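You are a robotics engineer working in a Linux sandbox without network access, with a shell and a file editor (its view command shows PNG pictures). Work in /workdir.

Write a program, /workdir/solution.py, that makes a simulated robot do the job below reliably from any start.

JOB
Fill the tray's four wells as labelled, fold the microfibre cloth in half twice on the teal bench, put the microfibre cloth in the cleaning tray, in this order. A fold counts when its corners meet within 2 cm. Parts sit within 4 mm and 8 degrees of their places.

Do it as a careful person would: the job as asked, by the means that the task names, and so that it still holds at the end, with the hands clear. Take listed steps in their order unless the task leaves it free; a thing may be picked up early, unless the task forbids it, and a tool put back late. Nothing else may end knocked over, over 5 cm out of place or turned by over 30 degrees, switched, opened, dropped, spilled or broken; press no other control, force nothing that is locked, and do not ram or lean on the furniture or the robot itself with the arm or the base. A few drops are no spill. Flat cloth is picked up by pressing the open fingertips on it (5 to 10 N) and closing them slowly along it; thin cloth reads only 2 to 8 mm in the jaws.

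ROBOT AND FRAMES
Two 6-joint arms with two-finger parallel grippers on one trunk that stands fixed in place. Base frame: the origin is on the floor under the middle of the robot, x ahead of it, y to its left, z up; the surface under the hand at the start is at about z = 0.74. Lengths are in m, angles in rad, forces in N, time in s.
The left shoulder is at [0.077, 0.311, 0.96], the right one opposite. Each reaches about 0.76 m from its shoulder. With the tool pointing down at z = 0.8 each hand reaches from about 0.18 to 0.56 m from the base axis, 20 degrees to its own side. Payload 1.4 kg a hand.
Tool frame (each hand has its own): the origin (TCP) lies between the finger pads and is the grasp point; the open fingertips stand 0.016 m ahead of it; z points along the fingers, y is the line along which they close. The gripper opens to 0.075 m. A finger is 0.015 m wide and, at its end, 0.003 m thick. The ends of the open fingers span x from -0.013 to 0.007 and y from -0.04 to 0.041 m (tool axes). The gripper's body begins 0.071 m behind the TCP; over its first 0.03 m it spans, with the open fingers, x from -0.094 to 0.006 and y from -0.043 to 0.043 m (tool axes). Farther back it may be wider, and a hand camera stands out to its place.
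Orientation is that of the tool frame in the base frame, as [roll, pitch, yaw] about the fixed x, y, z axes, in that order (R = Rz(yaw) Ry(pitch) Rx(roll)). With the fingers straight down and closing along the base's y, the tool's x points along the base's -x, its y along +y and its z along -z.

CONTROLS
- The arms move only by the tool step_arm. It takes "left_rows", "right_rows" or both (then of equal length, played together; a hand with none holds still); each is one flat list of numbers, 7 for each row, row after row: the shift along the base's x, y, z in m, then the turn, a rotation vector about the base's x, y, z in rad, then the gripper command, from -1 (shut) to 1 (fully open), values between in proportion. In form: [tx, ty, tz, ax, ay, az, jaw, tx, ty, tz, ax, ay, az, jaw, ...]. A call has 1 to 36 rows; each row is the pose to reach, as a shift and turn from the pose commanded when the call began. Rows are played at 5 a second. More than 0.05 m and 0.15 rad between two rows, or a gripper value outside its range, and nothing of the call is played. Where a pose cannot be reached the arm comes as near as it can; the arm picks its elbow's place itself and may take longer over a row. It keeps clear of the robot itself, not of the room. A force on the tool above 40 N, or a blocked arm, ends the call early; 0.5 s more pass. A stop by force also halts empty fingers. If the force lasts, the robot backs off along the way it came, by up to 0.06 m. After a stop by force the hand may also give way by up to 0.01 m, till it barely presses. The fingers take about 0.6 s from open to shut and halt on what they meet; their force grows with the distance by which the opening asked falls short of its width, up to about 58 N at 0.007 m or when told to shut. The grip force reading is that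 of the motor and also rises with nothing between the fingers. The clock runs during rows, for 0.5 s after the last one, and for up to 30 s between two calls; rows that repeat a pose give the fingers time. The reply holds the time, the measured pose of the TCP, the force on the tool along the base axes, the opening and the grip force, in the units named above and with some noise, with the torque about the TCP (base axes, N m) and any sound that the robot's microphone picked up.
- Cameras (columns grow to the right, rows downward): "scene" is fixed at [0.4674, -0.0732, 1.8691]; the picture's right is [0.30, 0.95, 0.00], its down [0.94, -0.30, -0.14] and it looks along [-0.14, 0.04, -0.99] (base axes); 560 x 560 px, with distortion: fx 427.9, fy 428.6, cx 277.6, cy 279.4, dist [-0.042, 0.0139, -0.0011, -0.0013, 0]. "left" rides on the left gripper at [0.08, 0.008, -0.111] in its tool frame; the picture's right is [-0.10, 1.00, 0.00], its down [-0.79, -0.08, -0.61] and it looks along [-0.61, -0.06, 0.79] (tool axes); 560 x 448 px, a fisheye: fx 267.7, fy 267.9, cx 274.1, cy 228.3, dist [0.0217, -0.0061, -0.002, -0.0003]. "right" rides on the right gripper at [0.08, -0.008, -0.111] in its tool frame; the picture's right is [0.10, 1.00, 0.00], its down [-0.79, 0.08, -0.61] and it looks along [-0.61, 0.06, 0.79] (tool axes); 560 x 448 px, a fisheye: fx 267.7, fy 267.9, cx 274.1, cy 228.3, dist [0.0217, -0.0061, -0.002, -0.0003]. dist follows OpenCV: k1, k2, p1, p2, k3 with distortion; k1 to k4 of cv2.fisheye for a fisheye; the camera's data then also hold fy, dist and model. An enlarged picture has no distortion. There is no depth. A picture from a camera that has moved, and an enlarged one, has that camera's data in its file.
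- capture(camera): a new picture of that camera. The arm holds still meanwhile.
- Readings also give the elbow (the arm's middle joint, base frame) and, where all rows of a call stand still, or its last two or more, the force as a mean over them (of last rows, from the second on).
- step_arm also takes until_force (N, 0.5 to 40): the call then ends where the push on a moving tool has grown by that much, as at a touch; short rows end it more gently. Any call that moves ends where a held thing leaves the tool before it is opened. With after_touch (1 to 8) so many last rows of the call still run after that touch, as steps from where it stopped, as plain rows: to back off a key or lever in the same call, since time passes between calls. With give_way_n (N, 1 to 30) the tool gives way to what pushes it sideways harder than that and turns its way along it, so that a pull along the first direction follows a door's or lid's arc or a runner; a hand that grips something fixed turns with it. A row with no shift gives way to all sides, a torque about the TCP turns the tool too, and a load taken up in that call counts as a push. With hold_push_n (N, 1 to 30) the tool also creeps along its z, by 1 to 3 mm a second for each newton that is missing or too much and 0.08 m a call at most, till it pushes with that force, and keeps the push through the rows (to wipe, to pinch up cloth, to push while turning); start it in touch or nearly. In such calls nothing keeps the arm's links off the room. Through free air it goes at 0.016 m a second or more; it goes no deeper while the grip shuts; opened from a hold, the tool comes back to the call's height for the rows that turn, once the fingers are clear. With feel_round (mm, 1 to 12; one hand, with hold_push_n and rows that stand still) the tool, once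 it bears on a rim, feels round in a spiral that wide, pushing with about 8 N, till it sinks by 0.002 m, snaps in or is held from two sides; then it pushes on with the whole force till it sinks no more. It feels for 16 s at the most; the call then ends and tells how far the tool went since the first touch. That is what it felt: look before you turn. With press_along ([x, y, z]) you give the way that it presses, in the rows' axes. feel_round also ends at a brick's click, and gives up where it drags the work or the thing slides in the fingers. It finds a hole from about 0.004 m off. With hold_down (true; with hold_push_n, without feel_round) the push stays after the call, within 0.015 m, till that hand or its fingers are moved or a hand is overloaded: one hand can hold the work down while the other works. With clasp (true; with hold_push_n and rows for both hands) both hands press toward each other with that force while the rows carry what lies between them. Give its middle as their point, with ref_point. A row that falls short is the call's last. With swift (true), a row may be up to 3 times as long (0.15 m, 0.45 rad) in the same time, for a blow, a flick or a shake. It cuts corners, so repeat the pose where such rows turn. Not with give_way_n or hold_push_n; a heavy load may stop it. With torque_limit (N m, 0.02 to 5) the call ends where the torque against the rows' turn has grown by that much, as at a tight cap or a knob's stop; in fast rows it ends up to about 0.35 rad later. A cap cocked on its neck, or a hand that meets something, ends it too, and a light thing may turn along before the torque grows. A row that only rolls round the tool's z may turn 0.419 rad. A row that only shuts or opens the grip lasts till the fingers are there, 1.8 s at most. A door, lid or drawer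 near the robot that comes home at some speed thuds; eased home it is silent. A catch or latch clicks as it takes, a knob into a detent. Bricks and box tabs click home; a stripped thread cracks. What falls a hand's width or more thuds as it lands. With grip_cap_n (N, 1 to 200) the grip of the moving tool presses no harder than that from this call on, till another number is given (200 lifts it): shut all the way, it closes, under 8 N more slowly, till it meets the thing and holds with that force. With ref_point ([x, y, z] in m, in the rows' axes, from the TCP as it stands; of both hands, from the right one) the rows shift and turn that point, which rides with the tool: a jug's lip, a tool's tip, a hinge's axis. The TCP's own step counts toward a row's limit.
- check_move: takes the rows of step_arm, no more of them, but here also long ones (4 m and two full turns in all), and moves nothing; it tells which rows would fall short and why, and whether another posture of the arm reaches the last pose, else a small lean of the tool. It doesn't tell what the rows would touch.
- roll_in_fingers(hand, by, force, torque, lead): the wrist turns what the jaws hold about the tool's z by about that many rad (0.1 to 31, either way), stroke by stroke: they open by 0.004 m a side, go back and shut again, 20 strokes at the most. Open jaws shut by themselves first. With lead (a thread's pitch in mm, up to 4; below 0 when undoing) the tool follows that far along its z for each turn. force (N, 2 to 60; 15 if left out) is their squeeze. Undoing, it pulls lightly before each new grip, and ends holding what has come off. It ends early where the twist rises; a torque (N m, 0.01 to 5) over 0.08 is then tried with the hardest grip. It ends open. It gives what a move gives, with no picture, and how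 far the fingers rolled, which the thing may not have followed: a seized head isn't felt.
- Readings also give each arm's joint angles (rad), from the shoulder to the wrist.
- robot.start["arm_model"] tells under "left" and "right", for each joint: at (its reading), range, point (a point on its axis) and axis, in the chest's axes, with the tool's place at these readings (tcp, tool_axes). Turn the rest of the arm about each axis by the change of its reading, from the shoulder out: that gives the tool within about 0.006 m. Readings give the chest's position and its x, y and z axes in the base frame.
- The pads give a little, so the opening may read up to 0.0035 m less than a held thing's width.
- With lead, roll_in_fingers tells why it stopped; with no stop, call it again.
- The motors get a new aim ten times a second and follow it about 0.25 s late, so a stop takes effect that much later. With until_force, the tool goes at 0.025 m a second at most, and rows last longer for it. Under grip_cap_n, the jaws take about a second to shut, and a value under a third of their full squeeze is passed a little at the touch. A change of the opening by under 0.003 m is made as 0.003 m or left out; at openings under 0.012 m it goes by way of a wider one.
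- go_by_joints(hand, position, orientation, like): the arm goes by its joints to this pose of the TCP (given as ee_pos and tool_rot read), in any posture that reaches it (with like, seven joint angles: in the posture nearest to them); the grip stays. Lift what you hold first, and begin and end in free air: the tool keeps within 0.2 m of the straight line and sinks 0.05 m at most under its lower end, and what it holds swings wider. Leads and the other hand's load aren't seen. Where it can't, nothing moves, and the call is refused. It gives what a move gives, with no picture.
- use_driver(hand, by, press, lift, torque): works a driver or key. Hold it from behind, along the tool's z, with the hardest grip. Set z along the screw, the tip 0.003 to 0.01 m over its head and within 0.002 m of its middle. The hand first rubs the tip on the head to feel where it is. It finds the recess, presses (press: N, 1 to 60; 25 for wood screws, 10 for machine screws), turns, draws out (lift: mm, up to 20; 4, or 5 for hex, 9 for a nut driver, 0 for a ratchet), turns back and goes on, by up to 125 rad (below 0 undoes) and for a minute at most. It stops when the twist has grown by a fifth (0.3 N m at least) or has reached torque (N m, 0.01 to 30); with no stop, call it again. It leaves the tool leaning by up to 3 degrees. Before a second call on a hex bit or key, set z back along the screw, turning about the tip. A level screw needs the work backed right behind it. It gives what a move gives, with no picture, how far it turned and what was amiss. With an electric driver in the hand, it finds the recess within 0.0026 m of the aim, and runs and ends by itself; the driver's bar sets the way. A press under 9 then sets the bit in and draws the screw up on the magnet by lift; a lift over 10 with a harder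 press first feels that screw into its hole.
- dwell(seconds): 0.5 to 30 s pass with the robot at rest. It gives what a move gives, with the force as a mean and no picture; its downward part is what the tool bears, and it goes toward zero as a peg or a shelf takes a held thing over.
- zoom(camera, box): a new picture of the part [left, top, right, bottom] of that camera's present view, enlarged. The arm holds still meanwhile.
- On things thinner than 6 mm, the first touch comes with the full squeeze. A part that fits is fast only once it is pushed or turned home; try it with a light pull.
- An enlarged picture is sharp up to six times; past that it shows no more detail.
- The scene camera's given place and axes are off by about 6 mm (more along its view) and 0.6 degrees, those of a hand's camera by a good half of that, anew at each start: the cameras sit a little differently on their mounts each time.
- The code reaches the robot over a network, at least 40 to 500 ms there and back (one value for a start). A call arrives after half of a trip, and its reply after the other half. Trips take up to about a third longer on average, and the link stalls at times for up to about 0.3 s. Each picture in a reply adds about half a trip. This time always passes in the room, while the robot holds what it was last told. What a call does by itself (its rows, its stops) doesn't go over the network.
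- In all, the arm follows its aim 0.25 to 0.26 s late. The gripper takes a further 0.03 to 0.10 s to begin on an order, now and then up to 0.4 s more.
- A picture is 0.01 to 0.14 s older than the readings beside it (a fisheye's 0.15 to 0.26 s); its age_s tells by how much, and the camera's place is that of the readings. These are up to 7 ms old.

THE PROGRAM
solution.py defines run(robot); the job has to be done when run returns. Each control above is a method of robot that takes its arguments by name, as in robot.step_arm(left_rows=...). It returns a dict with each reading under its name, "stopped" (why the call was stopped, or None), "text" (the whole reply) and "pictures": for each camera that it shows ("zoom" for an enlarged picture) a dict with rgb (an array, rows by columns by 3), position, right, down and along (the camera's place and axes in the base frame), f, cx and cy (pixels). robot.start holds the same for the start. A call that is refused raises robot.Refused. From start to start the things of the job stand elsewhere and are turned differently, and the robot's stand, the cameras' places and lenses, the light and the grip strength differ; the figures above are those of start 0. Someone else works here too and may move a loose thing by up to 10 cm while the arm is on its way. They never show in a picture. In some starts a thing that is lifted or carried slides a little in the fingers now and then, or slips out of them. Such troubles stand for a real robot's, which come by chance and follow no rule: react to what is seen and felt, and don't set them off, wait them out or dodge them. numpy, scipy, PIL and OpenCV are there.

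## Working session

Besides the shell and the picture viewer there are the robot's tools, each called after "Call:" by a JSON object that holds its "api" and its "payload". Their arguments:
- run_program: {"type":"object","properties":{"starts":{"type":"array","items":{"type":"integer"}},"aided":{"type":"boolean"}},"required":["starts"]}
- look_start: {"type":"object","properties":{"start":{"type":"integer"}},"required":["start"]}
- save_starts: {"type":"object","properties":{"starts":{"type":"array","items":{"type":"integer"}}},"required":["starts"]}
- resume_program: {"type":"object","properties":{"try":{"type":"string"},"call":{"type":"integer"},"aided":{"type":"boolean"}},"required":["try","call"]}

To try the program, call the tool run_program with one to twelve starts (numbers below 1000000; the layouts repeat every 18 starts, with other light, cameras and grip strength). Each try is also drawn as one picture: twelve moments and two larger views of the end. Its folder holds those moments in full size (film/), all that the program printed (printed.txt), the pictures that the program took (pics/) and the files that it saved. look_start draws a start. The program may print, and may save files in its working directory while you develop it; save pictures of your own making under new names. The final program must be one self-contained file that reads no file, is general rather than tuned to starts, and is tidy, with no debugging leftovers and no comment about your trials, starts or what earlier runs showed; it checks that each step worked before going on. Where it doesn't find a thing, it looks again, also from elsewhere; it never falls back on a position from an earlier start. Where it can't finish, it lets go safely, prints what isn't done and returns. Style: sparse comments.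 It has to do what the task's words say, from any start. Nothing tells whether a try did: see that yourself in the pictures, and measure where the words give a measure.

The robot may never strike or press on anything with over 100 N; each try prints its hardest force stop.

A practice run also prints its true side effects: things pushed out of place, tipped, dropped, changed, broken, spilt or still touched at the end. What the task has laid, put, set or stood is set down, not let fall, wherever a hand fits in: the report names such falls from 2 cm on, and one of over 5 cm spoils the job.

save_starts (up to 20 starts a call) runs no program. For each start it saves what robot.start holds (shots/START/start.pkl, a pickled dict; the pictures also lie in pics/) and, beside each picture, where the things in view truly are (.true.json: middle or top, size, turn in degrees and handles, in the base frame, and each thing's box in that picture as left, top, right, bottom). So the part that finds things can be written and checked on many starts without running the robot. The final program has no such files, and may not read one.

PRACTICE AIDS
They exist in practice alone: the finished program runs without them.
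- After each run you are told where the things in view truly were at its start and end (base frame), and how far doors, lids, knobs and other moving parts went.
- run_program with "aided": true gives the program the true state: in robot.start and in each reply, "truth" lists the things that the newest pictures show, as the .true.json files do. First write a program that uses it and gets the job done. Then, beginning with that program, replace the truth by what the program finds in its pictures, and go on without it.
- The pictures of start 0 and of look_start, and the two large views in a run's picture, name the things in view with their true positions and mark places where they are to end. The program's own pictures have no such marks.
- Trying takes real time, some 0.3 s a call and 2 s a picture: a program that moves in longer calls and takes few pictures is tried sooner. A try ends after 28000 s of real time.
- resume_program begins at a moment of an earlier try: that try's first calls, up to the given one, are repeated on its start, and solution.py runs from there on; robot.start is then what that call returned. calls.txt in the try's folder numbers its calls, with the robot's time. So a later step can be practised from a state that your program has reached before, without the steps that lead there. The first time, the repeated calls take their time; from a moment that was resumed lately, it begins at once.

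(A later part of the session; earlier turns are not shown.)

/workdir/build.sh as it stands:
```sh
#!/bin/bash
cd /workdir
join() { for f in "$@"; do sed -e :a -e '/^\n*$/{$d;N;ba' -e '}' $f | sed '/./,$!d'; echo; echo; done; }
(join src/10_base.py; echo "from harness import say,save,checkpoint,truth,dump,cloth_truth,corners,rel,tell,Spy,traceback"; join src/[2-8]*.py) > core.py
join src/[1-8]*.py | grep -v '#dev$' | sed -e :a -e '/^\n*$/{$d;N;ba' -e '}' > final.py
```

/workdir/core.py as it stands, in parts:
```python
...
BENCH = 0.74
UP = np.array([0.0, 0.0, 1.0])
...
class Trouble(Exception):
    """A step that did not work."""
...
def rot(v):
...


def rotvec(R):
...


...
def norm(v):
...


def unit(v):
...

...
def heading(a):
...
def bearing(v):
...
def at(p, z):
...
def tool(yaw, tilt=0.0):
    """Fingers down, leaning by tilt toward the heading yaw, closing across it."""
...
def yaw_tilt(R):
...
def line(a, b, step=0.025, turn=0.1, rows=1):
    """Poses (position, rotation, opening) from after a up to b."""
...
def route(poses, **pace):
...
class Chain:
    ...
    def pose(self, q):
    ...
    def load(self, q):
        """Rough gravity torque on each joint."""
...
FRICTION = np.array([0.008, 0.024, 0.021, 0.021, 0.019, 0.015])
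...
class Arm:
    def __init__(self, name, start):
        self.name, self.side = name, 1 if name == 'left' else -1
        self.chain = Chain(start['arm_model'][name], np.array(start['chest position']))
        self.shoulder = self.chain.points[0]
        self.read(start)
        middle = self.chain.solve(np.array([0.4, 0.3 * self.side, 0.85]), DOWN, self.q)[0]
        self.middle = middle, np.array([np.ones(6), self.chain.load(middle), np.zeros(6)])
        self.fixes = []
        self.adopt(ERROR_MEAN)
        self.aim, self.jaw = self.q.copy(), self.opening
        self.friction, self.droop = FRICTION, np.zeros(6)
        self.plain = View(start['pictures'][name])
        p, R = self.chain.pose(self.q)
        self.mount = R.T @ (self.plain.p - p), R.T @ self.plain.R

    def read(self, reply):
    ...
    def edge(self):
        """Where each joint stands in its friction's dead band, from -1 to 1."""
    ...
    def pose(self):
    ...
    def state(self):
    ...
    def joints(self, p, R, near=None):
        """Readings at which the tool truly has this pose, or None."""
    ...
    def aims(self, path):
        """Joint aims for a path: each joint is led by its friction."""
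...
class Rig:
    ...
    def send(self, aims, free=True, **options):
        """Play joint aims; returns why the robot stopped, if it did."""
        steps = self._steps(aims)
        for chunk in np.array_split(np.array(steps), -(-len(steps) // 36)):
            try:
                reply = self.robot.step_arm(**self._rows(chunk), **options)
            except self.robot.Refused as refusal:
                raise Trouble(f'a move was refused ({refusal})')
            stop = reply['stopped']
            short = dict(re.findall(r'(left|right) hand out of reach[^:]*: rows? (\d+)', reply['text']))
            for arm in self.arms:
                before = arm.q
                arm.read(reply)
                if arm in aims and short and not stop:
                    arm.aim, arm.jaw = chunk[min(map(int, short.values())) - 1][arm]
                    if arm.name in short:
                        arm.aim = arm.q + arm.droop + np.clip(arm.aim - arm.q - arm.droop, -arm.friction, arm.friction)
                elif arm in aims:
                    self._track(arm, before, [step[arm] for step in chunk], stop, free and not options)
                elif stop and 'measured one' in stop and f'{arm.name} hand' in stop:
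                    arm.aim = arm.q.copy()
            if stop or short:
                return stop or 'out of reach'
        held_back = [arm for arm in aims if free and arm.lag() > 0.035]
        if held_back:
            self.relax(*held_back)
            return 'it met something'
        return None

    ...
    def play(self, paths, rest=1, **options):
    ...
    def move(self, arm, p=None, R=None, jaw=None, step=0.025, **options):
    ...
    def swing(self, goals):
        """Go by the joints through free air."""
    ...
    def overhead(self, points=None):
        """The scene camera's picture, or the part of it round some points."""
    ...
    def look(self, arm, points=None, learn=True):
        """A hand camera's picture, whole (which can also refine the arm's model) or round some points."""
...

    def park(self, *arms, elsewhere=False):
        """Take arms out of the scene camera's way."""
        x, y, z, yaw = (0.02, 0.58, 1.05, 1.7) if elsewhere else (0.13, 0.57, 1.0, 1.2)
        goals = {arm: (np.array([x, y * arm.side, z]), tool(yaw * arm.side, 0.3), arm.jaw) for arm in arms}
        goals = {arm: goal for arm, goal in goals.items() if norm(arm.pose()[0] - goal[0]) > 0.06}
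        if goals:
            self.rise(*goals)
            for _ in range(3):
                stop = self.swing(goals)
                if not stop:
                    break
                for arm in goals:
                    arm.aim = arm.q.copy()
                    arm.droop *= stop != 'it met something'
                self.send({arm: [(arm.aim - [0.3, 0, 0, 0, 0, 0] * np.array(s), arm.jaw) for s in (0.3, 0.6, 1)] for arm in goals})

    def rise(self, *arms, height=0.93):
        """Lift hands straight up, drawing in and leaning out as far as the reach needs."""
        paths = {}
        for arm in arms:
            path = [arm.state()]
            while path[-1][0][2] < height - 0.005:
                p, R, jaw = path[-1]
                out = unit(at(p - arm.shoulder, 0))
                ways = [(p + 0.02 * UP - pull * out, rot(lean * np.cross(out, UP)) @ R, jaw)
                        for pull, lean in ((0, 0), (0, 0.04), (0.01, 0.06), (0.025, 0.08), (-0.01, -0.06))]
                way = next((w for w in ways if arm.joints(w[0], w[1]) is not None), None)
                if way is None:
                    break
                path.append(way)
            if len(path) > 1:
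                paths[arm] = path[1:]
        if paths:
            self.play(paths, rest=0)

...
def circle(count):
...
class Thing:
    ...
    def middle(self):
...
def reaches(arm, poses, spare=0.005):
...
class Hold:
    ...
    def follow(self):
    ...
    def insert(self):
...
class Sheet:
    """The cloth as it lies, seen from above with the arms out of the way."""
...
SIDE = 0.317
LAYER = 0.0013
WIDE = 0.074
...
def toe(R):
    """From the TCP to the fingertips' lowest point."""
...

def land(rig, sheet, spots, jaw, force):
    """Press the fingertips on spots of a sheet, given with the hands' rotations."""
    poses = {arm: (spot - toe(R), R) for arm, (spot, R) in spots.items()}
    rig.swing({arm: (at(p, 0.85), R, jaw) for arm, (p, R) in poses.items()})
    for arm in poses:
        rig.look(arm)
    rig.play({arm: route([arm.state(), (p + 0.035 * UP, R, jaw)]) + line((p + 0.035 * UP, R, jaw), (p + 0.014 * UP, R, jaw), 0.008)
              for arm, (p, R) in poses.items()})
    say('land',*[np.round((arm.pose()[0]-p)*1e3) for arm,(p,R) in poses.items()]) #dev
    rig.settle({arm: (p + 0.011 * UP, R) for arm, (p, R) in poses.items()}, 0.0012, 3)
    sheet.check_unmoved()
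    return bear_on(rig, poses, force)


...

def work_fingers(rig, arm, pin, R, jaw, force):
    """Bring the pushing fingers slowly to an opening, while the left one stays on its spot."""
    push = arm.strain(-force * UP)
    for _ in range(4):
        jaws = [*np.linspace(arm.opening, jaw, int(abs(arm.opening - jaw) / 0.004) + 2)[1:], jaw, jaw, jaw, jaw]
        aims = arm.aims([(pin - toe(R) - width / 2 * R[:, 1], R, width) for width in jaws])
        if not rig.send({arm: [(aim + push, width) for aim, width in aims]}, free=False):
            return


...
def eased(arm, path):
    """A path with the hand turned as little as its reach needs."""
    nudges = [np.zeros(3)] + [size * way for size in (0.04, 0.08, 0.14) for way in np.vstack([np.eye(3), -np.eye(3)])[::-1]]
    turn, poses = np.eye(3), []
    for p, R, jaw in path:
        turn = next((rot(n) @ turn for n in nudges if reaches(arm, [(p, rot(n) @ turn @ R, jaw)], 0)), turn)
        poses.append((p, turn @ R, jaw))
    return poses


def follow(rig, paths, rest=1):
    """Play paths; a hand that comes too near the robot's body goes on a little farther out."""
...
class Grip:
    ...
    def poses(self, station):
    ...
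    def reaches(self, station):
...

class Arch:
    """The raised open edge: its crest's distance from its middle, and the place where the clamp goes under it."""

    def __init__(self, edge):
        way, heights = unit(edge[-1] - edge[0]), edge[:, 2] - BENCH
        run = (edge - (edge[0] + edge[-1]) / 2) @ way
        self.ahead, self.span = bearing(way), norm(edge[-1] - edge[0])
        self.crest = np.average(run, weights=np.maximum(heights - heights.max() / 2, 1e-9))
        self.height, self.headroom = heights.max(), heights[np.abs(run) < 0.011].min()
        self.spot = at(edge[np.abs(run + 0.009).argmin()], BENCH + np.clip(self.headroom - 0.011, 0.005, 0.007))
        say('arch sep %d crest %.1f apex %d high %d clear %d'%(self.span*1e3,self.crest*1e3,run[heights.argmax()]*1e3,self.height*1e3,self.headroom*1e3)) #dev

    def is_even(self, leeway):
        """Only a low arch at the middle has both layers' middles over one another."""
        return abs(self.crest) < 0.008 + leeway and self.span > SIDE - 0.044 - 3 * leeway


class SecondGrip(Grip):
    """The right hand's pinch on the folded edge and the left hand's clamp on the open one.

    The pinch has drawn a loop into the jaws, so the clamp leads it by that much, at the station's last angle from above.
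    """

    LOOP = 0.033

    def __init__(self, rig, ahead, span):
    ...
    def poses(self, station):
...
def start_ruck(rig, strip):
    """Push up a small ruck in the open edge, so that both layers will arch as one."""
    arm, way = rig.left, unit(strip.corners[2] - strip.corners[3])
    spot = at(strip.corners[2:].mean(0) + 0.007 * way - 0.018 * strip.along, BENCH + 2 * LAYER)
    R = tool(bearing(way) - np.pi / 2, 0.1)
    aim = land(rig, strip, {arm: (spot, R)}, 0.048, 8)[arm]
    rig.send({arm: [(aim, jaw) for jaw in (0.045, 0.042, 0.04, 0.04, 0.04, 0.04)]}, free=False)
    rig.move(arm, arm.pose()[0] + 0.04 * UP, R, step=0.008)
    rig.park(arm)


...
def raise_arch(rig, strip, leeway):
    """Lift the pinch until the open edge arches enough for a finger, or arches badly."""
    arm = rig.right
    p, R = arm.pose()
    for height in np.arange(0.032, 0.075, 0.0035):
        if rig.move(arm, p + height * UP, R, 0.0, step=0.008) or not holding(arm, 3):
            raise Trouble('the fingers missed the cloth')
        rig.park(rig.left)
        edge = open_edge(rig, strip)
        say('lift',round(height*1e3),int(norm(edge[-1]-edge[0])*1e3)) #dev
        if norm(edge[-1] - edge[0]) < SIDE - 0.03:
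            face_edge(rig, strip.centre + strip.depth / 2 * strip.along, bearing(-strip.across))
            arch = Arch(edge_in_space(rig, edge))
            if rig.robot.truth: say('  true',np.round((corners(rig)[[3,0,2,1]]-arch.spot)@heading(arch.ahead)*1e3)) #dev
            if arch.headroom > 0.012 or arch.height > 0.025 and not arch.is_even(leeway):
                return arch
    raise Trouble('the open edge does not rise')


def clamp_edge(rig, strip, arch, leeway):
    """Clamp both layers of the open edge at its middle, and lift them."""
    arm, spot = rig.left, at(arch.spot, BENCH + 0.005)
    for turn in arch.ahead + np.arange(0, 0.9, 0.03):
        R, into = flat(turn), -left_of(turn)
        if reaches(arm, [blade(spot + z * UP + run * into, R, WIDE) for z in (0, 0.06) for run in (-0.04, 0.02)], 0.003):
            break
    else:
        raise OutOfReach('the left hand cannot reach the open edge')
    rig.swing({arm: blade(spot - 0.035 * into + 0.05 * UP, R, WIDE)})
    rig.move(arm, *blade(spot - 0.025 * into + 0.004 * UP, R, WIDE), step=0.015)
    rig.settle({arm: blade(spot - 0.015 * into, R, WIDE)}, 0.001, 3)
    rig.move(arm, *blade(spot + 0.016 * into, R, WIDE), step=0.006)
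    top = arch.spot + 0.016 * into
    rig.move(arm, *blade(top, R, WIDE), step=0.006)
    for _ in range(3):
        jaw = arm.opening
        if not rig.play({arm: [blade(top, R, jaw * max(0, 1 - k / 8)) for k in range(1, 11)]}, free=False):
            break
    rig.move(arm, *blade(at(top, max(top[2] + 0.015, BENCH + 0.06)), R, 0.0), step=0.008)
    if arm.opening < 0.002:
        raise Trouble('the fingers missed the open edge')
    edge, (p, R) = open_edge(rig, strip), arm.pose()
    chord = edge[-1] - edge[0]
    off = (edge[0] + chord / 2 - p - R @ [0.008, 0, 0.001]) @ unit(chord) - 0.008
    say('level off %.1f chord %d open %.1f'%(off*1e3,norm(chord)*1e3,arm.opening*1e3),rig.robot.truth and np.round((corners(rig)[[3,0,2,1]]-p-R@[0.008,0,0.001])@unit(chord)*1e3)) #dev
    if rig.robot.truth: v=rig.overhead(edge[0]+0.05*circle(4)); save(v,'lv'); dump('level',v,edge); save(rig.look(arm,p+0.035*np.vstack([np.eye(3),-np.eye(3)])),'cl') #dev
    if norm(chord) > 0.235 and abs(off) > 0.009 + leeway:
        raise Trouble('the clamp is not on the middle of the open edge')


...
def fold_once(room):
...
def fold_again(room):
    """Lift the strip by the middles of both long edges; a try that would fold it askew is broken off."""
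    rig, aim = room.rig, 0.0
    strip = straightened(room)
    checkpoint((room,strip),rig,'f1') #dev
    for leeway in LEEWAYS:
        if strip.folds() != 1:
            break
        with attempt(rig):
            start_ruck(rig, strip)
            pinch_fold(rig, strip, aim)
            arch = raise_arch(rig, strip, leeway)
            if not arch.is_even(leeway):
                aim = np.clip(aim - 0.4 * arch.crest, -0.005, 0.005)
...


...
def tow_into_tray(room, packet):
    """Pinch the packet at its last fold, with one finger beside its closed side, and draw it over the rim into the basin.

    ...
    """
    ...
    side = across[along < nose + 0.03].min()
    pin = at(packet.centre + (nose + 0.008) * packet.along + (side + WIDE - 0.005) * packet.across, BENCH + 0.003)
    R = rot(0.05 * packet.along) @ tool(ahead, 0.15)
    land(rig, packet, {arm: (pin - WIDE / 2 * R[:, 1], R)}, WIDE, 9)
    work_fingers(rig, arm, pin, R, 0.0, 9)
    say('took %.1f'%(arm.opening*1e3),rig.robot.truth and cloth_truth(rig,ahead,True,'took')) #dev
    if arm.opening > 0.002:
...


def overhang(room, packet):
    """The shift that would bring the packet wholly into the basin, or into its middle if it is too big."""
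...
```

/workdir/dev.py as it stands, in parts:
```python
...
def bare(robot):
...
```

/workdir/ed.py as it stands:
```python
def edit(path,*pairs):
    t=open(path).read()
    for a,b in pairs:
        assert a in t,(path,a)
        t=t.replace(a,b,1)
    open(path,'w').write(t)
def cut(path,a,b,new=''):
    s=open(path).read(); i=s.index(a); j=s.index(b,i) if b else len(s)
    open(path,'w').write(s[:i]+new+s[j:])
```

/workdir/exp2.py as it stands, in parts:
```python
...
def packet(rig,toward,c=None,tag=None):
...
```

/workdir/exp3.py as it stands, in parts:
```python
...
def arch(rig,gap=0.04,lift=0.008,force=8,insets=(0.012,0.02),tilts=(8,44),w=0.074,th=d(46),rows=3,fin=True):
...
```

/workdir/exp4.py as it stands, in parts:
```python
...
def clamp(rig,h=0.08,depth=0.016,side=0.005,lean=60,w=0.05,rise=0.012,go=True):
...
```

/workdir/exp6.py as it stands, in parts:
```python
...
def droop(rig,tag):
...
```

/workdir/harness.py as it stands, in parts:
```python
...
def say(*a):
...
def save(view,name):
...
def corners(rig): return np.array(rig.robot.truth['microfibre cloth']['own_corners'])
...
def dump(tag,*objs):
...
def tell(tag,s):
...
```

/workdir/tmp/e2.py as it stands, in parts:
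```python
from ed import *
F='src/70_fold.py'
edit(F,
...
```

```bash
cd /workdir && grep "\[184" runs/173_start425/dev.txt; sed -n 178,192p runs/173_start425/calls.txt; grep -h "gbj" runs/*/dev.txt runs/*/printed.txt 2>/dev/null | head; grep -h "out of reach" runs/1[67]*/dev.txt | sed 's/.*\[.//' | cut -c1-230 | tail -20
```

```text
   [184 step_arm t=374.4] ["right hand out of reach, approached as far as the arm can: row 1 (row 1: the arm can't take that pose from this posture; short by 0.0 m and 0.105 rad)"]
178 363.3 s step_arm
179 367.7 s step_arm
180 367.9 s capture
181 368.3 s zoom
182 370.0 s step_arm
183 372.3 s step_arm
184 374.4 s step_arm
185 377.3 s step_arm
186 380.4 s step_arm
187 381.8 s step_arm
188 384.2 s step_arm
189 385.5 s step_arm
190 390.6 s step_arm
191 395.3 s step_arm
192 395.5 s capture
gbj [ -9. -36. -18.  19. -16. -12.]
after gbj droop was [ -2. -21. -77.  43.  -4.  -4.] now [ 2. -4. -9.  3.  3.  4.] cart [1.5 0.3 4.4] [ -3. -11.  -3.] fr [ 9. 34. 12. 26. 14. 13.]
left hand out of reach, approached as far as the arm can: row 26 (row 26: the arm would meet the robot's body; short by 0.005 m and 0.0 rad)"]
right hand out of reach, approached as far as the arm can: row 26 (row 26: the arm would meet the robot's body; short by 0.005 m and 0.0 rad)"]
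left hand out of reach, approached as far as the arm can: row 4 (row 4: the arm would meet the robot's body; short by 0.019 m and 0.0 rad)"]
left hand out of reach, approached as far as the arm can: row 6 (row 6: joint 4 at its end (1 is at the shoulder); short by 0.011 m and 0.0 rad)']
left hand out of reach, approached as far as the arm can: row 1 (row 1: the arm would meet the other arm; short by 0.025 m and 0.052 rad)']
right hand out of reach, approached as far as the arm can: row 1 (row 1: the arm can't take that pose from this posture; short by 0.0 m and 0.14 rad)"]
left hand out of reach, approached as far as the arm can: row 24 (row 24: the arm would meet the robot's body; short by 0.004 m and 0.0 rad)"]
left hand out of reach, approached as far as the arm can: row 4 (row 4: the arm would meet the robot's body; short by 0.016 m and 0.0 rad)"]
left hand out of reach, approached as far as the arm can: row 2 (row 2: joint 4 at its end (1 is at the shoulder); short by 0.017 m and 0.035 rad)']
left hand out of reach, approached as far as the arm can: row 2 (row 2: joint 4, 6 at its end (1 is at the shoulder); short by 0.011 m and 0.017 rad)']
left hand out of reach, approached as far as the arm can: row 1 (row 1: the arm would meet the other arm; short by 0.012 m and 0.017 rad)']
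right hand out of reach, approached as far as the arm can: row 4 (row 4: the arm would meet the robot's body; short by 0.012 m and 0.0 rad)"]
left hand out of reach, approached as far as the arm can: row 1 (row 1: the arm would meet the robot's body; short by 0.009 m and 0.0 rad)"]
left hand out of reach, approached as far as the arm can: row 1 (row 1: the arm would meet the other arm; short by 0.023 m and 0.052 rad)']
left hand out of reach, approached as far as the arm can: row 1 (row 1: the arm would meet the robot's body; short by 0.003 m and 0.0 rad)"]
left hand out of reach, approached as far as the arm can: row 1 (row 1: the arm would meet the other arm; short by 0.008 m and 0.017 rad)']
left hand out of reach, approached as far as the arm can: row 2 (row 2: the arm would meet the other arm; short by 0.012 m and 0.035 rad)']
left hand out of reach, approached as far as the arm can: row 2 (row 2: the arm would meet the other arm; short by 0.014 m and 0.035 rad)']
right hand out of reach, approached as far as the arm can: row 1 (row 1: the arm can't take that pose from this posture; short by 0.0 m and 0.105 rad)"]
right hand out of reach, approached as far as the arm can: row 2 (row 2: the arm would meet the other arm; short by 0.009 m and 0.0 rad)']
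```

```bash
cd /workdir && cat > tmp/e3.py <<'EOF'
from ed import *
F='src/70_fold.py'
cut(F,"class Arch:","class SecondGrip",'''class Arch:
    """The raised open edge, with its crest's distance from its middle."""

    def __init__(self, edge):
        way, heights = unit(edge[-1] - edge[0]), edge[:, 2] - BENCH
        self.edge, self.run = edge, (edge - (edge[0] + edge[-1]) / 2) @ way
        self.ahead, self.span = bearing(way), norm(edge[-1] - edge[0])
        self.crest = np.average(self.run, weights=np.maximum(heights - heights.max() / 2, 1e-9))
        self.height, self.headroom = heights.max(), heights[np.abs(self.run - 0.002 - 0.6 * self.crest) < 0.011].min()
        say('arch sep %d crest %.1f apex %d high %d clear %d'%(self.span*1e3,self.crest*1e3,self.run[heights.argmax()]*1e3,self.height*1e3,self.headroom*1e3)) #dev

    def is_even(self, leeway):
        """Only a low arch at the middle has both layers' middles over one another."""
        return abs(self.crest - 0.001) < 0.008 + leeway and self.span > SIDE - 0.044 - 3 * leeway

    def spot(self, bias):
        """Where the lower finger's corner goes, to hold the cloth's middle."""
        nearest = np.abs(self.run - 0.6 * self.crest + 0.0052 - bias).argmin()
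        return at(self.edge[nearest], BENCH + np.clip(self.headroom - 0.011, 0.005, 0.007))


''')
edit(F,
("-arch.spot)@heading","-arch.spot(0))@heading"),
('''def clamp_edge(rig, strip, arch, leeway):
    """Clamp both layers of the open edge at its middle, and lift them."""
    arm, spot = rig.left, at(arch.spot, BENCH + 0.005)
''','''def clamp_edge(rig, strip, arch, bias):
    """Clamp both layers of the open edge and lift them; returns how far its middle is from the clamp."""
    arm, spot = rig.left, at(arch.spot(bias), BENCH + 0.005)
'''),
("top = arch.spot + 0.016","top = arch.spot(bias) + 0.016"),
("@ unit(chord) - 0.008","@ unit(chord) - 0.0013"),
("""    if norm(chord) > 0.235 and abs(off) > 0.009 + leeway:
        raise Trouble('the clamp is not on the middle of the open edge')
""","""    return off if norm(chord) > 0.235 else 0.0
"""),
("    if rig.robot.truth: v=rig.overhead(edge[0]+0.05*circle(4)); save(v,'lv'); dump('level',v,edge); save(rig.look(arm,p+0.035*np.vstack([np.eye(3),-np.eye(3)])),'cl') #dev\n",""),
("rig, aim = room.rig, 0.0","rig, aim, bias = room.rig, 0.0, 0.0"),
("""            clamp_edge(rig, strip, arch, leeway)
""","""            off = clamp_edge(rig, strip, arch, bias)
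            if abs(off) > 0.005 + leeway / 3:
                bias = np.clip(bias + 0.5 * off, -0.006, 0.006)
                raise Trouble('the clamp is not on the middle of the open edge')
"""),
# landing within reach
("""    rig.swing({arm: (at(p, 0.85), R, jaw) for arm, (p, R) in poses.items()})
""","""    rig.swing({arm: eased(arm, [(p + h * UP, R, jaw) for h in np.linspace(0, 0.85 - p[2], 5)])[-1] for arm, (p, R) in poses.items()})
"""),
("""    rig.play({arm: route([arm.state(), (p + 0.035 * UP, R, jaw)]) + line((p + 0.035 * UP, R, jaw), (p + 0.014 * UP, R, jaw), 0.008)
              for arm, (p, R) in poses.items()})
""","""    paths = {}
    for arm, (p, R) in poses.items():
        low = p + 0.035 * UP, R, jaw
        paths[arm] = eased(arm, (route([arm.state(), low]) + line(low, (p + 0.014 * UP, R, jaw), 0.008))[::-1])[::-1]
    rig.play(paths)
"""),
("""    rig.move(arm, arm.pose()[0] + 0.04 * UP, R, step=0.008)
    rig.park(arm)""","""    follow(rig, {arm: line(arm.state(), (arm.pose()[0] + 0.04 * UP, R, arm.jaw), 0.008)})
    rig.park(arm)"""),
# tow pinch
('''def work_fingers(rig, arm, pin, R, jaw, force):
''','''def astride(pin, R, jaw, step):
    """The pose with the left fingertip on a spot and the right one a step lower."""
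    R = rot(step / max(jaw, 0.02) * heading(yaw_tilt(R)[0])) @ R
    return pin - toe(R) - jaw / 2 * R[:, 1], R, jaw


def work_fingers(rig, arm, pin, R, jaw, force, step=0.0):
'''),
("[(pin - toe(R) - width / 2 * R[:, 1], R, width) for width in jaws]","[astride(pin, R, width, step) for width in jaws]"),
("(nose + 0.008)","(nose + 0.016)"),
("""    R = rot(0.05 * packet.along) @ tool(ahead, 0.15)
    land(rig, packet, {arm: (pin - WIDE / 2 * R[:, 1], R)}, WIDE, 9)
    work_fingers(rig, arm, pin, R, 0.0, 9)
""","""    R, thickness = tool(ahead, 0.15), 3 * LAYER
    p, rolled, _ = astride(pin, R, WIDE, thickness)
    land(rig, packet, {arm: (p + toe(rolled), rolled)}, WIDE, 9)
    work_fingers(rig, arm, pin, R, 0.0, 9, thickness)
"""),
)
F='src/30_arm.py'
edit(F,
("        self.friction, self.droop = FRICTION, np.zeros(6)\n","        self.friction, self.droop, self.sure_droop = FRICTION, np.zeros(6), None\n"),
("""                if arm in aims and short and not stop:
""","""                if arm in aims and short and arm.sure_droop is None:
                    arm.sure_droop = arm.droop.copy()
                if arm in aims and short and not stop:
"""),
('''    def park(self, *arms, elsewhere=False):
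''','''    def regain(self, arm):
        """Command a pose outright, as a move that fell short leaves the aim in doubt."""
        p, R = arm.chain.pose(arm.aim)
        with contextlib.suppress(self.robot.Refused):
            reply = self.robot.go_by_joints(hand=arm.name, position=p.tolist(), like=np.insert(arm.q, 2, 0).tolist(),
                                            orientation=Rotation.from_matrix(R).as_euler('xyz').tolist())
            arm.read(reply)
            say('regain',arm.name,np.round(arm.droop*1e3),np.round(arm.sure_droop*1e3),np.round((arm.aim-arm.q)*1e3)) #dev
            if reply['stopped']:
                arm.aim = arm.q.copy()
            else:
                arm.droop, arm.sure_droop = arm.sure_droop, None

    def park(self, *arms, elsewhere=False):
'''),
("""                if not stop:
                    break
                for arm in goals:
                    arm.aim = arm.q.copy()
""","""                if not stop:
                    break
                for arm in goals:
                    arm.aim = arm.q.copy()
"""),
("""for s in (0.3, 0.6, 1)] for arm in goals})
""","""for s in (0.3, 0.6, 1)] for arm in goals})
            for arm in goals:
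                if arm.sure_droop is not None and not stop:
                    self.regain(arm)
"""),
)
EOF
python tmp/e3.py && ./build.sh && grep -n "JOINTS" src/*.py | head -3; cat > tmp/t.py <<'EOF'
import sys; sys.path.insert(0,'/workdir')
import pickle
from core import *
room,strip=pickle.load(open('/workdir/runs/173_start421/cp_f1.pkl','rb')); rig=room.rig
arm, way = rig.left, unit(strip.corners[2] - strip.corners[3])
spot = at(strip.corners[2:].mean(0) + 0.007 * way - 0.018 * strip.along, BENCH + 2 * LAYER)
R = tool(bearing(way) - np.pi / 2, 0.1); p=spot-toe(R); jaw=0.048
top=eased(arm, [(p + h * UP, R, jaw) for h in np.linspace(0, 0.85 - p[2], 5)])[-1]; print(arm.joints(*top[:2]), rotvec(top[1]@R.T))
low = p + 0.035 * UP, R, jaw
path=eased(arm, (route([top, low]) + line(low, (p + 0.014 * UP, R, jaw), 0.008))[::-1])[::-1]
print(len(arm.aims(path)),rotvec(path[-1][1]@R.T))
R=tool(0.1,0.15)
for w in (0.074,0.03,0.0): q,Q,_=astride(np.array([.3,0,.743]),R,w,0.0039); print(q+toe(Q)+w/2*Q[:,1],q+toe(Q)-w/2*Q[:,1],Q[2,1])
EOF
python tmp/t.py; cat > solution.py <<'EOF'
import sys; sys.path.insert(0,'/workdir')
from core import *
from harness import *
from dev import bare
import core; core.LEEWAYS=(0,0.002,0.02)
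@guarded
def run(robot):
    room=bare(robot)
    for a in room.rig.arms: a.sure_droop=a.droop.copy()
    fold_once(room); fold_again(room)
    s=Sheet(room.rig); save(room.rig.overhead(s.frame),'e')
    ahead=tow_into_tray(room,s)
    s=Sheet(room.rig,ahead,BENCH+0.006); tell('TRAY',s); overhang(room,s); save(room.rig.overhead(s.frame),'t')
EOF
```

```text
src/10_base.py:22:JOINTS = [0, 1, 3, 4, 5, 6]
src/10_base.py:103:        self.q0 = np.array(model['at'])[JOINTS]
src/10_base.py:104:        self.limits = np.array(model['range'])[JOINTS]
[ 0.4361  1.0423  0.7851  1.4165  1.4943 -1.6077] [ 0.   -0.04  0.  ]
Traceback (most recent call last):
  File "/workdir/tmp/t.py", line 11, in <module>
    print(len(arm.aims(path)),rotvec(path[-1][1]@R.T))
              ~~~~~~~~^^^^^^
  File "/workdir/core.py", line 447, in aims
    raise OutOfReach(f'the {self.name} hand cannot reach {np.round(p, 2)}')
core.OutOfReach: the left hand cannot reach [0.5  0.12 0.83]
```

```bash
cd /workdir && cat > tmp/e4.py <<'EOF'
from ed import *
F='src/70_fold.py'
cut(F,"    rig.swing({arm: eased(arm","    say('land'",'''    rig.swing({arm: descent(arm, *pose, jaw)[0] for arm, pose in poses.items()})
    for arm in poses:
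        rig.look(arm)
    rig.play({arm: descent(arm, *pose, jaw) for arm, pose in poses.items()})
''')
edit(F,('def land(rig','''def descent(arm, p, R, jaw):
    heights = 0.014, 0.021, 0.028, 0.036, 0.053, 0.072, 0.85 - p[2]
    return eased(arm, [(p + height * UP, R, jaw) for height in heights])[::-1]


def land(rig'''),
("reaches(arm, [(p, rot(n) @ turn @ R, jaw)], 0)","reaches(arm, [(p, rot(n) @ turn @ R, jaw)], 0.001)"))
EOF
python tmp/e4.py && ./build.sh; cat > tmp/t.py <<'EOF'
import sys; sys.path.insert(0,'/workdir')
import pickle
from core import *
room,strip=pickle.load(open('/workdir/runs/173_start421/cp_f1.pkl','rb')); rig=room.rig
arm, way = rig.left, unit(strip.corners[2] - strip.corners[3])
spot = at(strip.corners[2:].mean(0) + 0.007 * way - 0.018 * strip.along, BENCH + 2 * LAYER)
R = tool(bearing(way) - np.pi / 2, 0.1); p=spot-toe(R); jaw=0.048
path=descent(arm,p,R,jaw)
for q in path: print(arm.joints(*q[:2]),rotvec(q[1]@R.T))
print(arm.q); arm.q=arm.joints(*path[0][:2])
print(len(arm.aims(path)))
R=tool(0.1,0.15)
for w in (0.074,0.03,0.0): q,Q,_=astride(np.array([.3,0,.743]),R,w,0.0039); print(q+toe(Q)+w/2*Q[:,1],q+toe(Q)-w/2*Q[:,1],Q[2,1])
EOF
python tmp/t.py
```

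```text
[ 0.4361  1.0423  0.7851  1.4165  1.4943 -1.6077] [ 0.   -0.04  0.  ]
[ 0.4304  1.1127  0.7236  1.4445  1.4771 -1.613 ] [0. 0. 0.]
[ 0.4304  1.1205  0.7838  1.3764  1.4771 -1.613 ] [0. 0. 0.]
[ 0.4304  1.1343  0.8247  1.3217  1.4771 -1.613 ] [0. 0. 0.]
[ 0.4304  1.1427  0.8405  1.2976  1.4771 -1.613 ] [0. 0. 0.]
[ 0.4304  1.1508  0.8526  1.2773  1.4771 -1.613 ] [0. 0. 0.]
[ 0.4304  1.1598  0.8632  1.2578  1.4771 -1.613 ] [0. 0. 0.]
[-1.2508 -0.0717  1.8334  1.2289  1.5668 -0.1425]
7
[0.3   0.    0.743] [ 0.3074 -0.0735  0.7391] 0.052678308473668646
[0.3   0.    0.743] [ 0.303  -0.0296  0.7391] 0.12963414261969486
[0.3   0.    0.743] [0.3   0.    0.743] 0.19376653496242194
```

Call:
{"api": "run_program", "payload": {"starts": [421,426,428,431,440,442], "aided": true}}

```text
start 421: the program ran to its end; ended at 728 s after 316 calls; force stops 0; side effects: ct blower on the floor; ct bottle on the floor; ct bottle was dropped, not set down; ct blower was dropped, not set down; picture: runs/174_start421/film.png
truly, at the start (base frame, m): air blower middle [0.564, 0.321, 0.792], turned -71.0 degrees; screen cleaner middle [0.615, 0.39, 0.794], turned -155.0 degrees; dust brush middle [0.346, 0.227, 0.781], turned 138.0 degrees; swab tube middle [0.361, 0.297, 0.779], turned -93.0 degrees; microfibre cloth middle [0.516, 0.047, 0.742], its own corners [[0.337, 0.18, 0.741], [0.38, -0.13, 0.741], [0.695, -0.083, 0.741], [0.65, 0.219, 0.741]], 99% lying open; teal bench top [0.598, -0.275, 0.74], turned -90.0 degrees; tray top [0.413, -0.265, 0.744], turned -90.0 degrees; cleaning tray middle [0.45, -0.265, 0.754], turned -90.0 degrees
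truly, at the end (base frame, m): dust brush middle [0.304, 0.224, 0.753], turned 153.0 degrees; swab tube middle [0.378, 0.365, 0.749], turned -19.0 degrees; microfibre cloth middle [0.407, -0.277, 0.753], its own corners [[0.383, -0.193, 0.746], [0.331, -0.184, 0.745], [0.344, -0.185, 0.746], [0.369, -0.194, 0.745]], 24% lying open; teal bench top [0.598, -0.275, 0.74], turned -90.0 degrees; tray top [0.413, -0.265, 0.744], turned -90.0 degrees; bridge bar middle [0.314, -0.665, 0.745], turned -90.0 degrees; thumb nut middle [0.37, -0.665, 0.747], turned 0.0 degrees; white phone middle [0.383, -0.54, 0.745], turned -90.0 degrees; thumb nut middle [0.428, -0.665, 0.747], turned 0.0 degrees; pressure plate middle [0.383, -0.79, 0.748], turned -90.0 degrees
Trying again: the open edge does not arch evenly.
Trying again: the open edge does not arch evenly.

start 426: the program ran to its end; ended at 352 s after 159 calls; force stops 0; side effects: ct bottle on the floor; ct brush on the floor; picture: runs/174_start426/film.png
truly, at the start (base frame, m): air blower middle [0.65, 0.352, 0.792], turned -174.0 degrees; screen cleaner middle [0.367, 0.382, 0.794], turned -34.0 degrees; dust brush middle [0.416, 0.292, 0.781], turned 70.0 degrees; swab tube middle [0.402, 0.221, 0.779], turned -109.0 degrees; microfibre cloth middle [0.565, 0.003, 0.742], its own corners [[0.384, 0.132, 0.741], [0.432, -0.176, 0.741], [0.746, -0.123, 0.741], [0.696, 0.178, 0.741]], 99% lying open; teal bench top [0.648, -0.325, 0.74], turned -90.0 degrees; tray top [0.463, -0.315, 0.744], turned -90.0 degrees; cleaning tray middle [0.5, -0.315, 0.754], turned -90.0 degrees
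truly, at the end (base frame, m): air blower middle [0.65, 0.352, 0.792], turned -174.0 degrees; dust brush middle [0.9, 1.07, 0.013], turned -162.0 degrees; swab tube middle [0.353, 0.23, 0.749], turned -14.0 degrees; microfibre cloth middle [0.451, -0.326, 0.754], its own corners [[0.388, -0.244, 0.747], [0.384, -0.251, 0.749], [0.374, -0.264, 0.749], [0.394, -0.247, 0.745]], 21% lying open; teal bench top [0.648, -0.325, 0.74], turned -90.0 degrees; tray top [0.463, -0.315, 0.744], turned -90.0 degrees; bridge bar middle [0.364, -0.715, 0.745], turned -90.0 degrees; white phone middle [0.433, -0.59, 0.745], turned -90.0 degrees; thumb nut middle [0.42, -0.715, 0.747], turned 0.0 degrees

start 428: the program ran to its end; ended at 309 s after 153 calls; force stops 1, the hardest at 40 N; side effects: ct blower on the floor; ct swabs on the floor; ct bottle on the floor; ct blower was dropped, not set down; ct bottle was dropped, not set down; picture: runs/174_start428/film.png
truly, at the start (base frame, m): air blower middle [0.584, 0.35, 0.792], turned -96.0 degrees; screen cleaner middle [0.354, 0.275, 0.794], turned -32.0 degrees; dust brush middle [0.619, 0.184, 0.781], turned 59.0 degrees; swab tube middle [0.491, 0.25, 0.779], turned -61.0 degrees; microfibre cloth middle [0.489, -0.041, 0.742], its own corners [[0.31, 0.091, 0.741], [0.353, -0.218, 0.741], [0.668, -0.17, 0.741], [0.623, 0.131, 0.741]], 99% lying open; teal bench top [0.598, -0.375, 0.74], turned -90.0 degrees; tray top [0.413, -0.365, 0.744], turned -90.0 degrees; cleaning tray middle [0.45, -0.365, 0.754], turned -90.0 degrees
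truly, at the end (base frame, m): screen cleaner middle [0.385, 0.644, 0.018], turned -15.0 degrees; dust brush middle [0.619, 0.184, 0.781], turned 59.0 degrees; microfibre cloth middle [0.413, -0.381, 0.752], its own corners [[0.349, -0.298, 0.747], [0.35, -0.3, 0.748], [0.345, -0.31, 0.75], [0.351, -0.307, 0.745]], 22% lying open; teal bench top [0.598, -0.375, 0.74], turned -90.0 degrees; tray top [0.413, -0.365, 0.744], turned -90.0 degrees; white phone middle [0.383, -0.64, 0.745], turned -90.0 degrees; bridge bar middle [0.314, -0.765, 0.745], turned -90.0 degrees; thumb nut middle [0.37, -0.765, 0.747], turned 0.0 degrees; thumb nut middle [0.428, -0.765, 0.747], turned 0.0 degrees

start 431: the program ran to its end; ended at 450 s after 214 calls; force stops 0; side effects: ct blower on the floor; ct swabs on the floor; ct bottle on the floor; ct brush on the floor; ct bottle was dropped, not set down; ct blower was dropped, not set down; picture: runs/174_start431/film.png
truly, at the start (base frame, m): air blower middle [0.561, 0.263, 0.792], turned 15.0 degrees; screen cleaner middle [0.4, 0.379, 0.794], turned -144.0 degrees; dust brush middle [0.323, 0.4, 0.781], turned 180.0 degrees; swab tube middle [0.275, 0.219, 0.779], turned -91.0 degrees; microfibre cloth middle [0.494, 0.062, 0.742], its own corners [[0.336, 0.22, 0.741], [0.333, -0.093, 0.741], [0.652, -0.092, 0.741], [0.652, 0.213, 0.741]], 98% lying open; teal bench top [0.598, -0.275, 0.74], turned -90.0 degrees; tray top [0.413, -0.265, 0.744], turned -90.0 degrees; cleaning tray middle [0.45, -0.265, 0.754], turned -90.0 degrees
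truly, at the end (base frame, m): dust brush middle [0.386, 1.117, 0.013], turned 137.0 degrees; swab tube middle [0.112, 0.282, 0.009], turned -93.0 degrees; microfibre cloth middle [0.399, -0.275, 0.752], its own corners [[0.392, -0.18, 0.747], [0.338, -0.185, 0.745], [0.336, -0.186, 0.746], [0.383, -0.176, 0.746]], 24% lying open; teal bench top [0.598, -0.275, 0.74], turned -90.0 degrees; tray top [0.413, -0.265, 0.744], turned -90.0 degrees; bridge bar middle [0.314, -0.665, 0.745], turned -90.0 degrees; thumb nut middle [0.37, -0.665, 0.747], turned 0.0 degrees; white phone middle [0.383, -0.54, 0.745], turned -90.0 degrees; thumb nut middle [0.428, -0.665, 0.747], turned 0.0 degrees; pressure plate middle [0.383, -0.79, 0.748], turned -90.0 degrees
Trying again: the open edge does not arch evenly.

start 440: the program ran to its end; ended at 335 s after 145 calls; force stops 0; side effects: ct bottle on the floor; picture: runs/174_start440/film.png
truly, at the start (base frame, m): air blower middle [0.382, 0.44, 0.792], turned 157.0 degrees; screen cleaner middle [0.41, 0.37, 0.794], turned 46.0 degrees; dust brush middle [0.308, 0.456, 0.781], turned 148.0 degrees; swab tube middle [0.241, 0.297, 0.779], turned -90.0 degrees; microfibre cloth middle [0.428, 0.105, 0.742], its own corners [[0.246, 0.233, 0.741], [0.296, -0.075, 0.741], [0.61, -0.02, 0.741], [0.558, 0.281, 0.741]], 99% lying open; teal bench top [0.498, -0.225, 0.74], turned -90.0 degrees; tray top [0.313, -0.215, 0.744], turned -90.0 degrees; cleaning tray middle [0.35, -0.215, 0.754], turned -90.0 degrees
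truly, at the end (base frame, m): air blower middle [0.367, 0.495, 0.792], turned -173.0 degrees; dust brush middle [0.308, 0.456, 0.781], turned 148.0 degrees; swab tube middle [0.241, 0.297, 0.779], turned -90.0 degrees; microfibre cloth middle [0.312, -0.226, 0.754], its own corners [[0.271, -0.132, 0.747], [0.269, -0.134, 0.749], [0.257, -0.154, 0.749], [0.279, -0.133, 0.745]], 20% lying open; teal bench top [0.498, -0.225, 0.74], turned -90.0 degrees; tray top [0.313, -0.215, 0.744], turned -90.0 degrees; bridge bar middle [0.214, -0.615, 0.745], turned -90.0 degrees; thumb nut middle [0.27, -0.615, 0.747], turned 0.0 degrees; white phone middle [0.283, -0.49, 0.745], turned -90.0 degrees; thumb nut middle [0.328, -0.615, 0.747], turned 0.0 degrees; pressure plate middle [0.283, -0.74, 0.748], turned -90.0 degrees; green pad middle [0.423, -0.45, 0.744], turned 0.0 degrees; red pad middle [0.423, -0.78, 0.744], turned 0.0 degrees

start 442: the program ran to its end; ended at 316 s after 160 calls; force stops 0; side effects: ct bottle on the floor; ct brush on the floor; picture: runs/174_start442/film.png
truly, at the start (base frame, m): air blower middle [0.205, 0.399, 0.792], turned -126.0 degrees; screen cleaner middle [0.426, 0.351, 0.794], turned -79.0 degrees; dust brush middle [0.328, 0.337, 0.781], turned 8.0 degrees; swab tube middle [0.248, 0.232, 0.779], turned -112.0 degrees; microfibre cloth middle [0.441, 0.057, 0.742], its own corners [[0.249, 0.17, 0.741], [0.324, -0.133, 0.741], [0.633, -0.053, 0.741], [0.557, 0.242, 0.741]], 99% lying open; teal bench top [0.498, -0.275, 0.74], turned -90.0 degrees; tray top [0.313, -0.265, 0.744], turned -90.0 degrees; cleaning tray middle [0.35, -0.265, 0.754], turned -90.0 degrees
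truly, at the end (base frame, m): air blower middle [0.205, 0.399, 0.792], turned -126.0 degrees; swab tube middle [0.217, 0.252, 0.749], turned -119.0 degrees; microfibre cloth middle [0.3, -0.266, 0.752], its own corners [[0.243, -0.177, 0.745], [0.236, -0.181, 0.748], [0.234, -0.183, 0.749], [0.23, -0.196, 0.745]], 24% lying open; teal bench top [0.498, -0.275, 0.74], turned -90.0 degrees; tray top [0.313, -0.265, 0.744], turned -90.0 degrees; bridge bar middle [0.214, -0.665, 0.745], turned -90.0 degrees; white phone middle [0.283, -0.54, 0.745], turned -90.0 degrees; thumb nut middle [0.27, -0.665, 0.747], turned 0.0 degrees; thumb nut middle [0.328, -0.665, 0.747], turned 0.0 degrees; pressure plate middle [0.283, -0.79, 0.748], turned -90.0 degrees; green pad middle [0.423, -0.5, 0.744], turned 0.0 degrees
```

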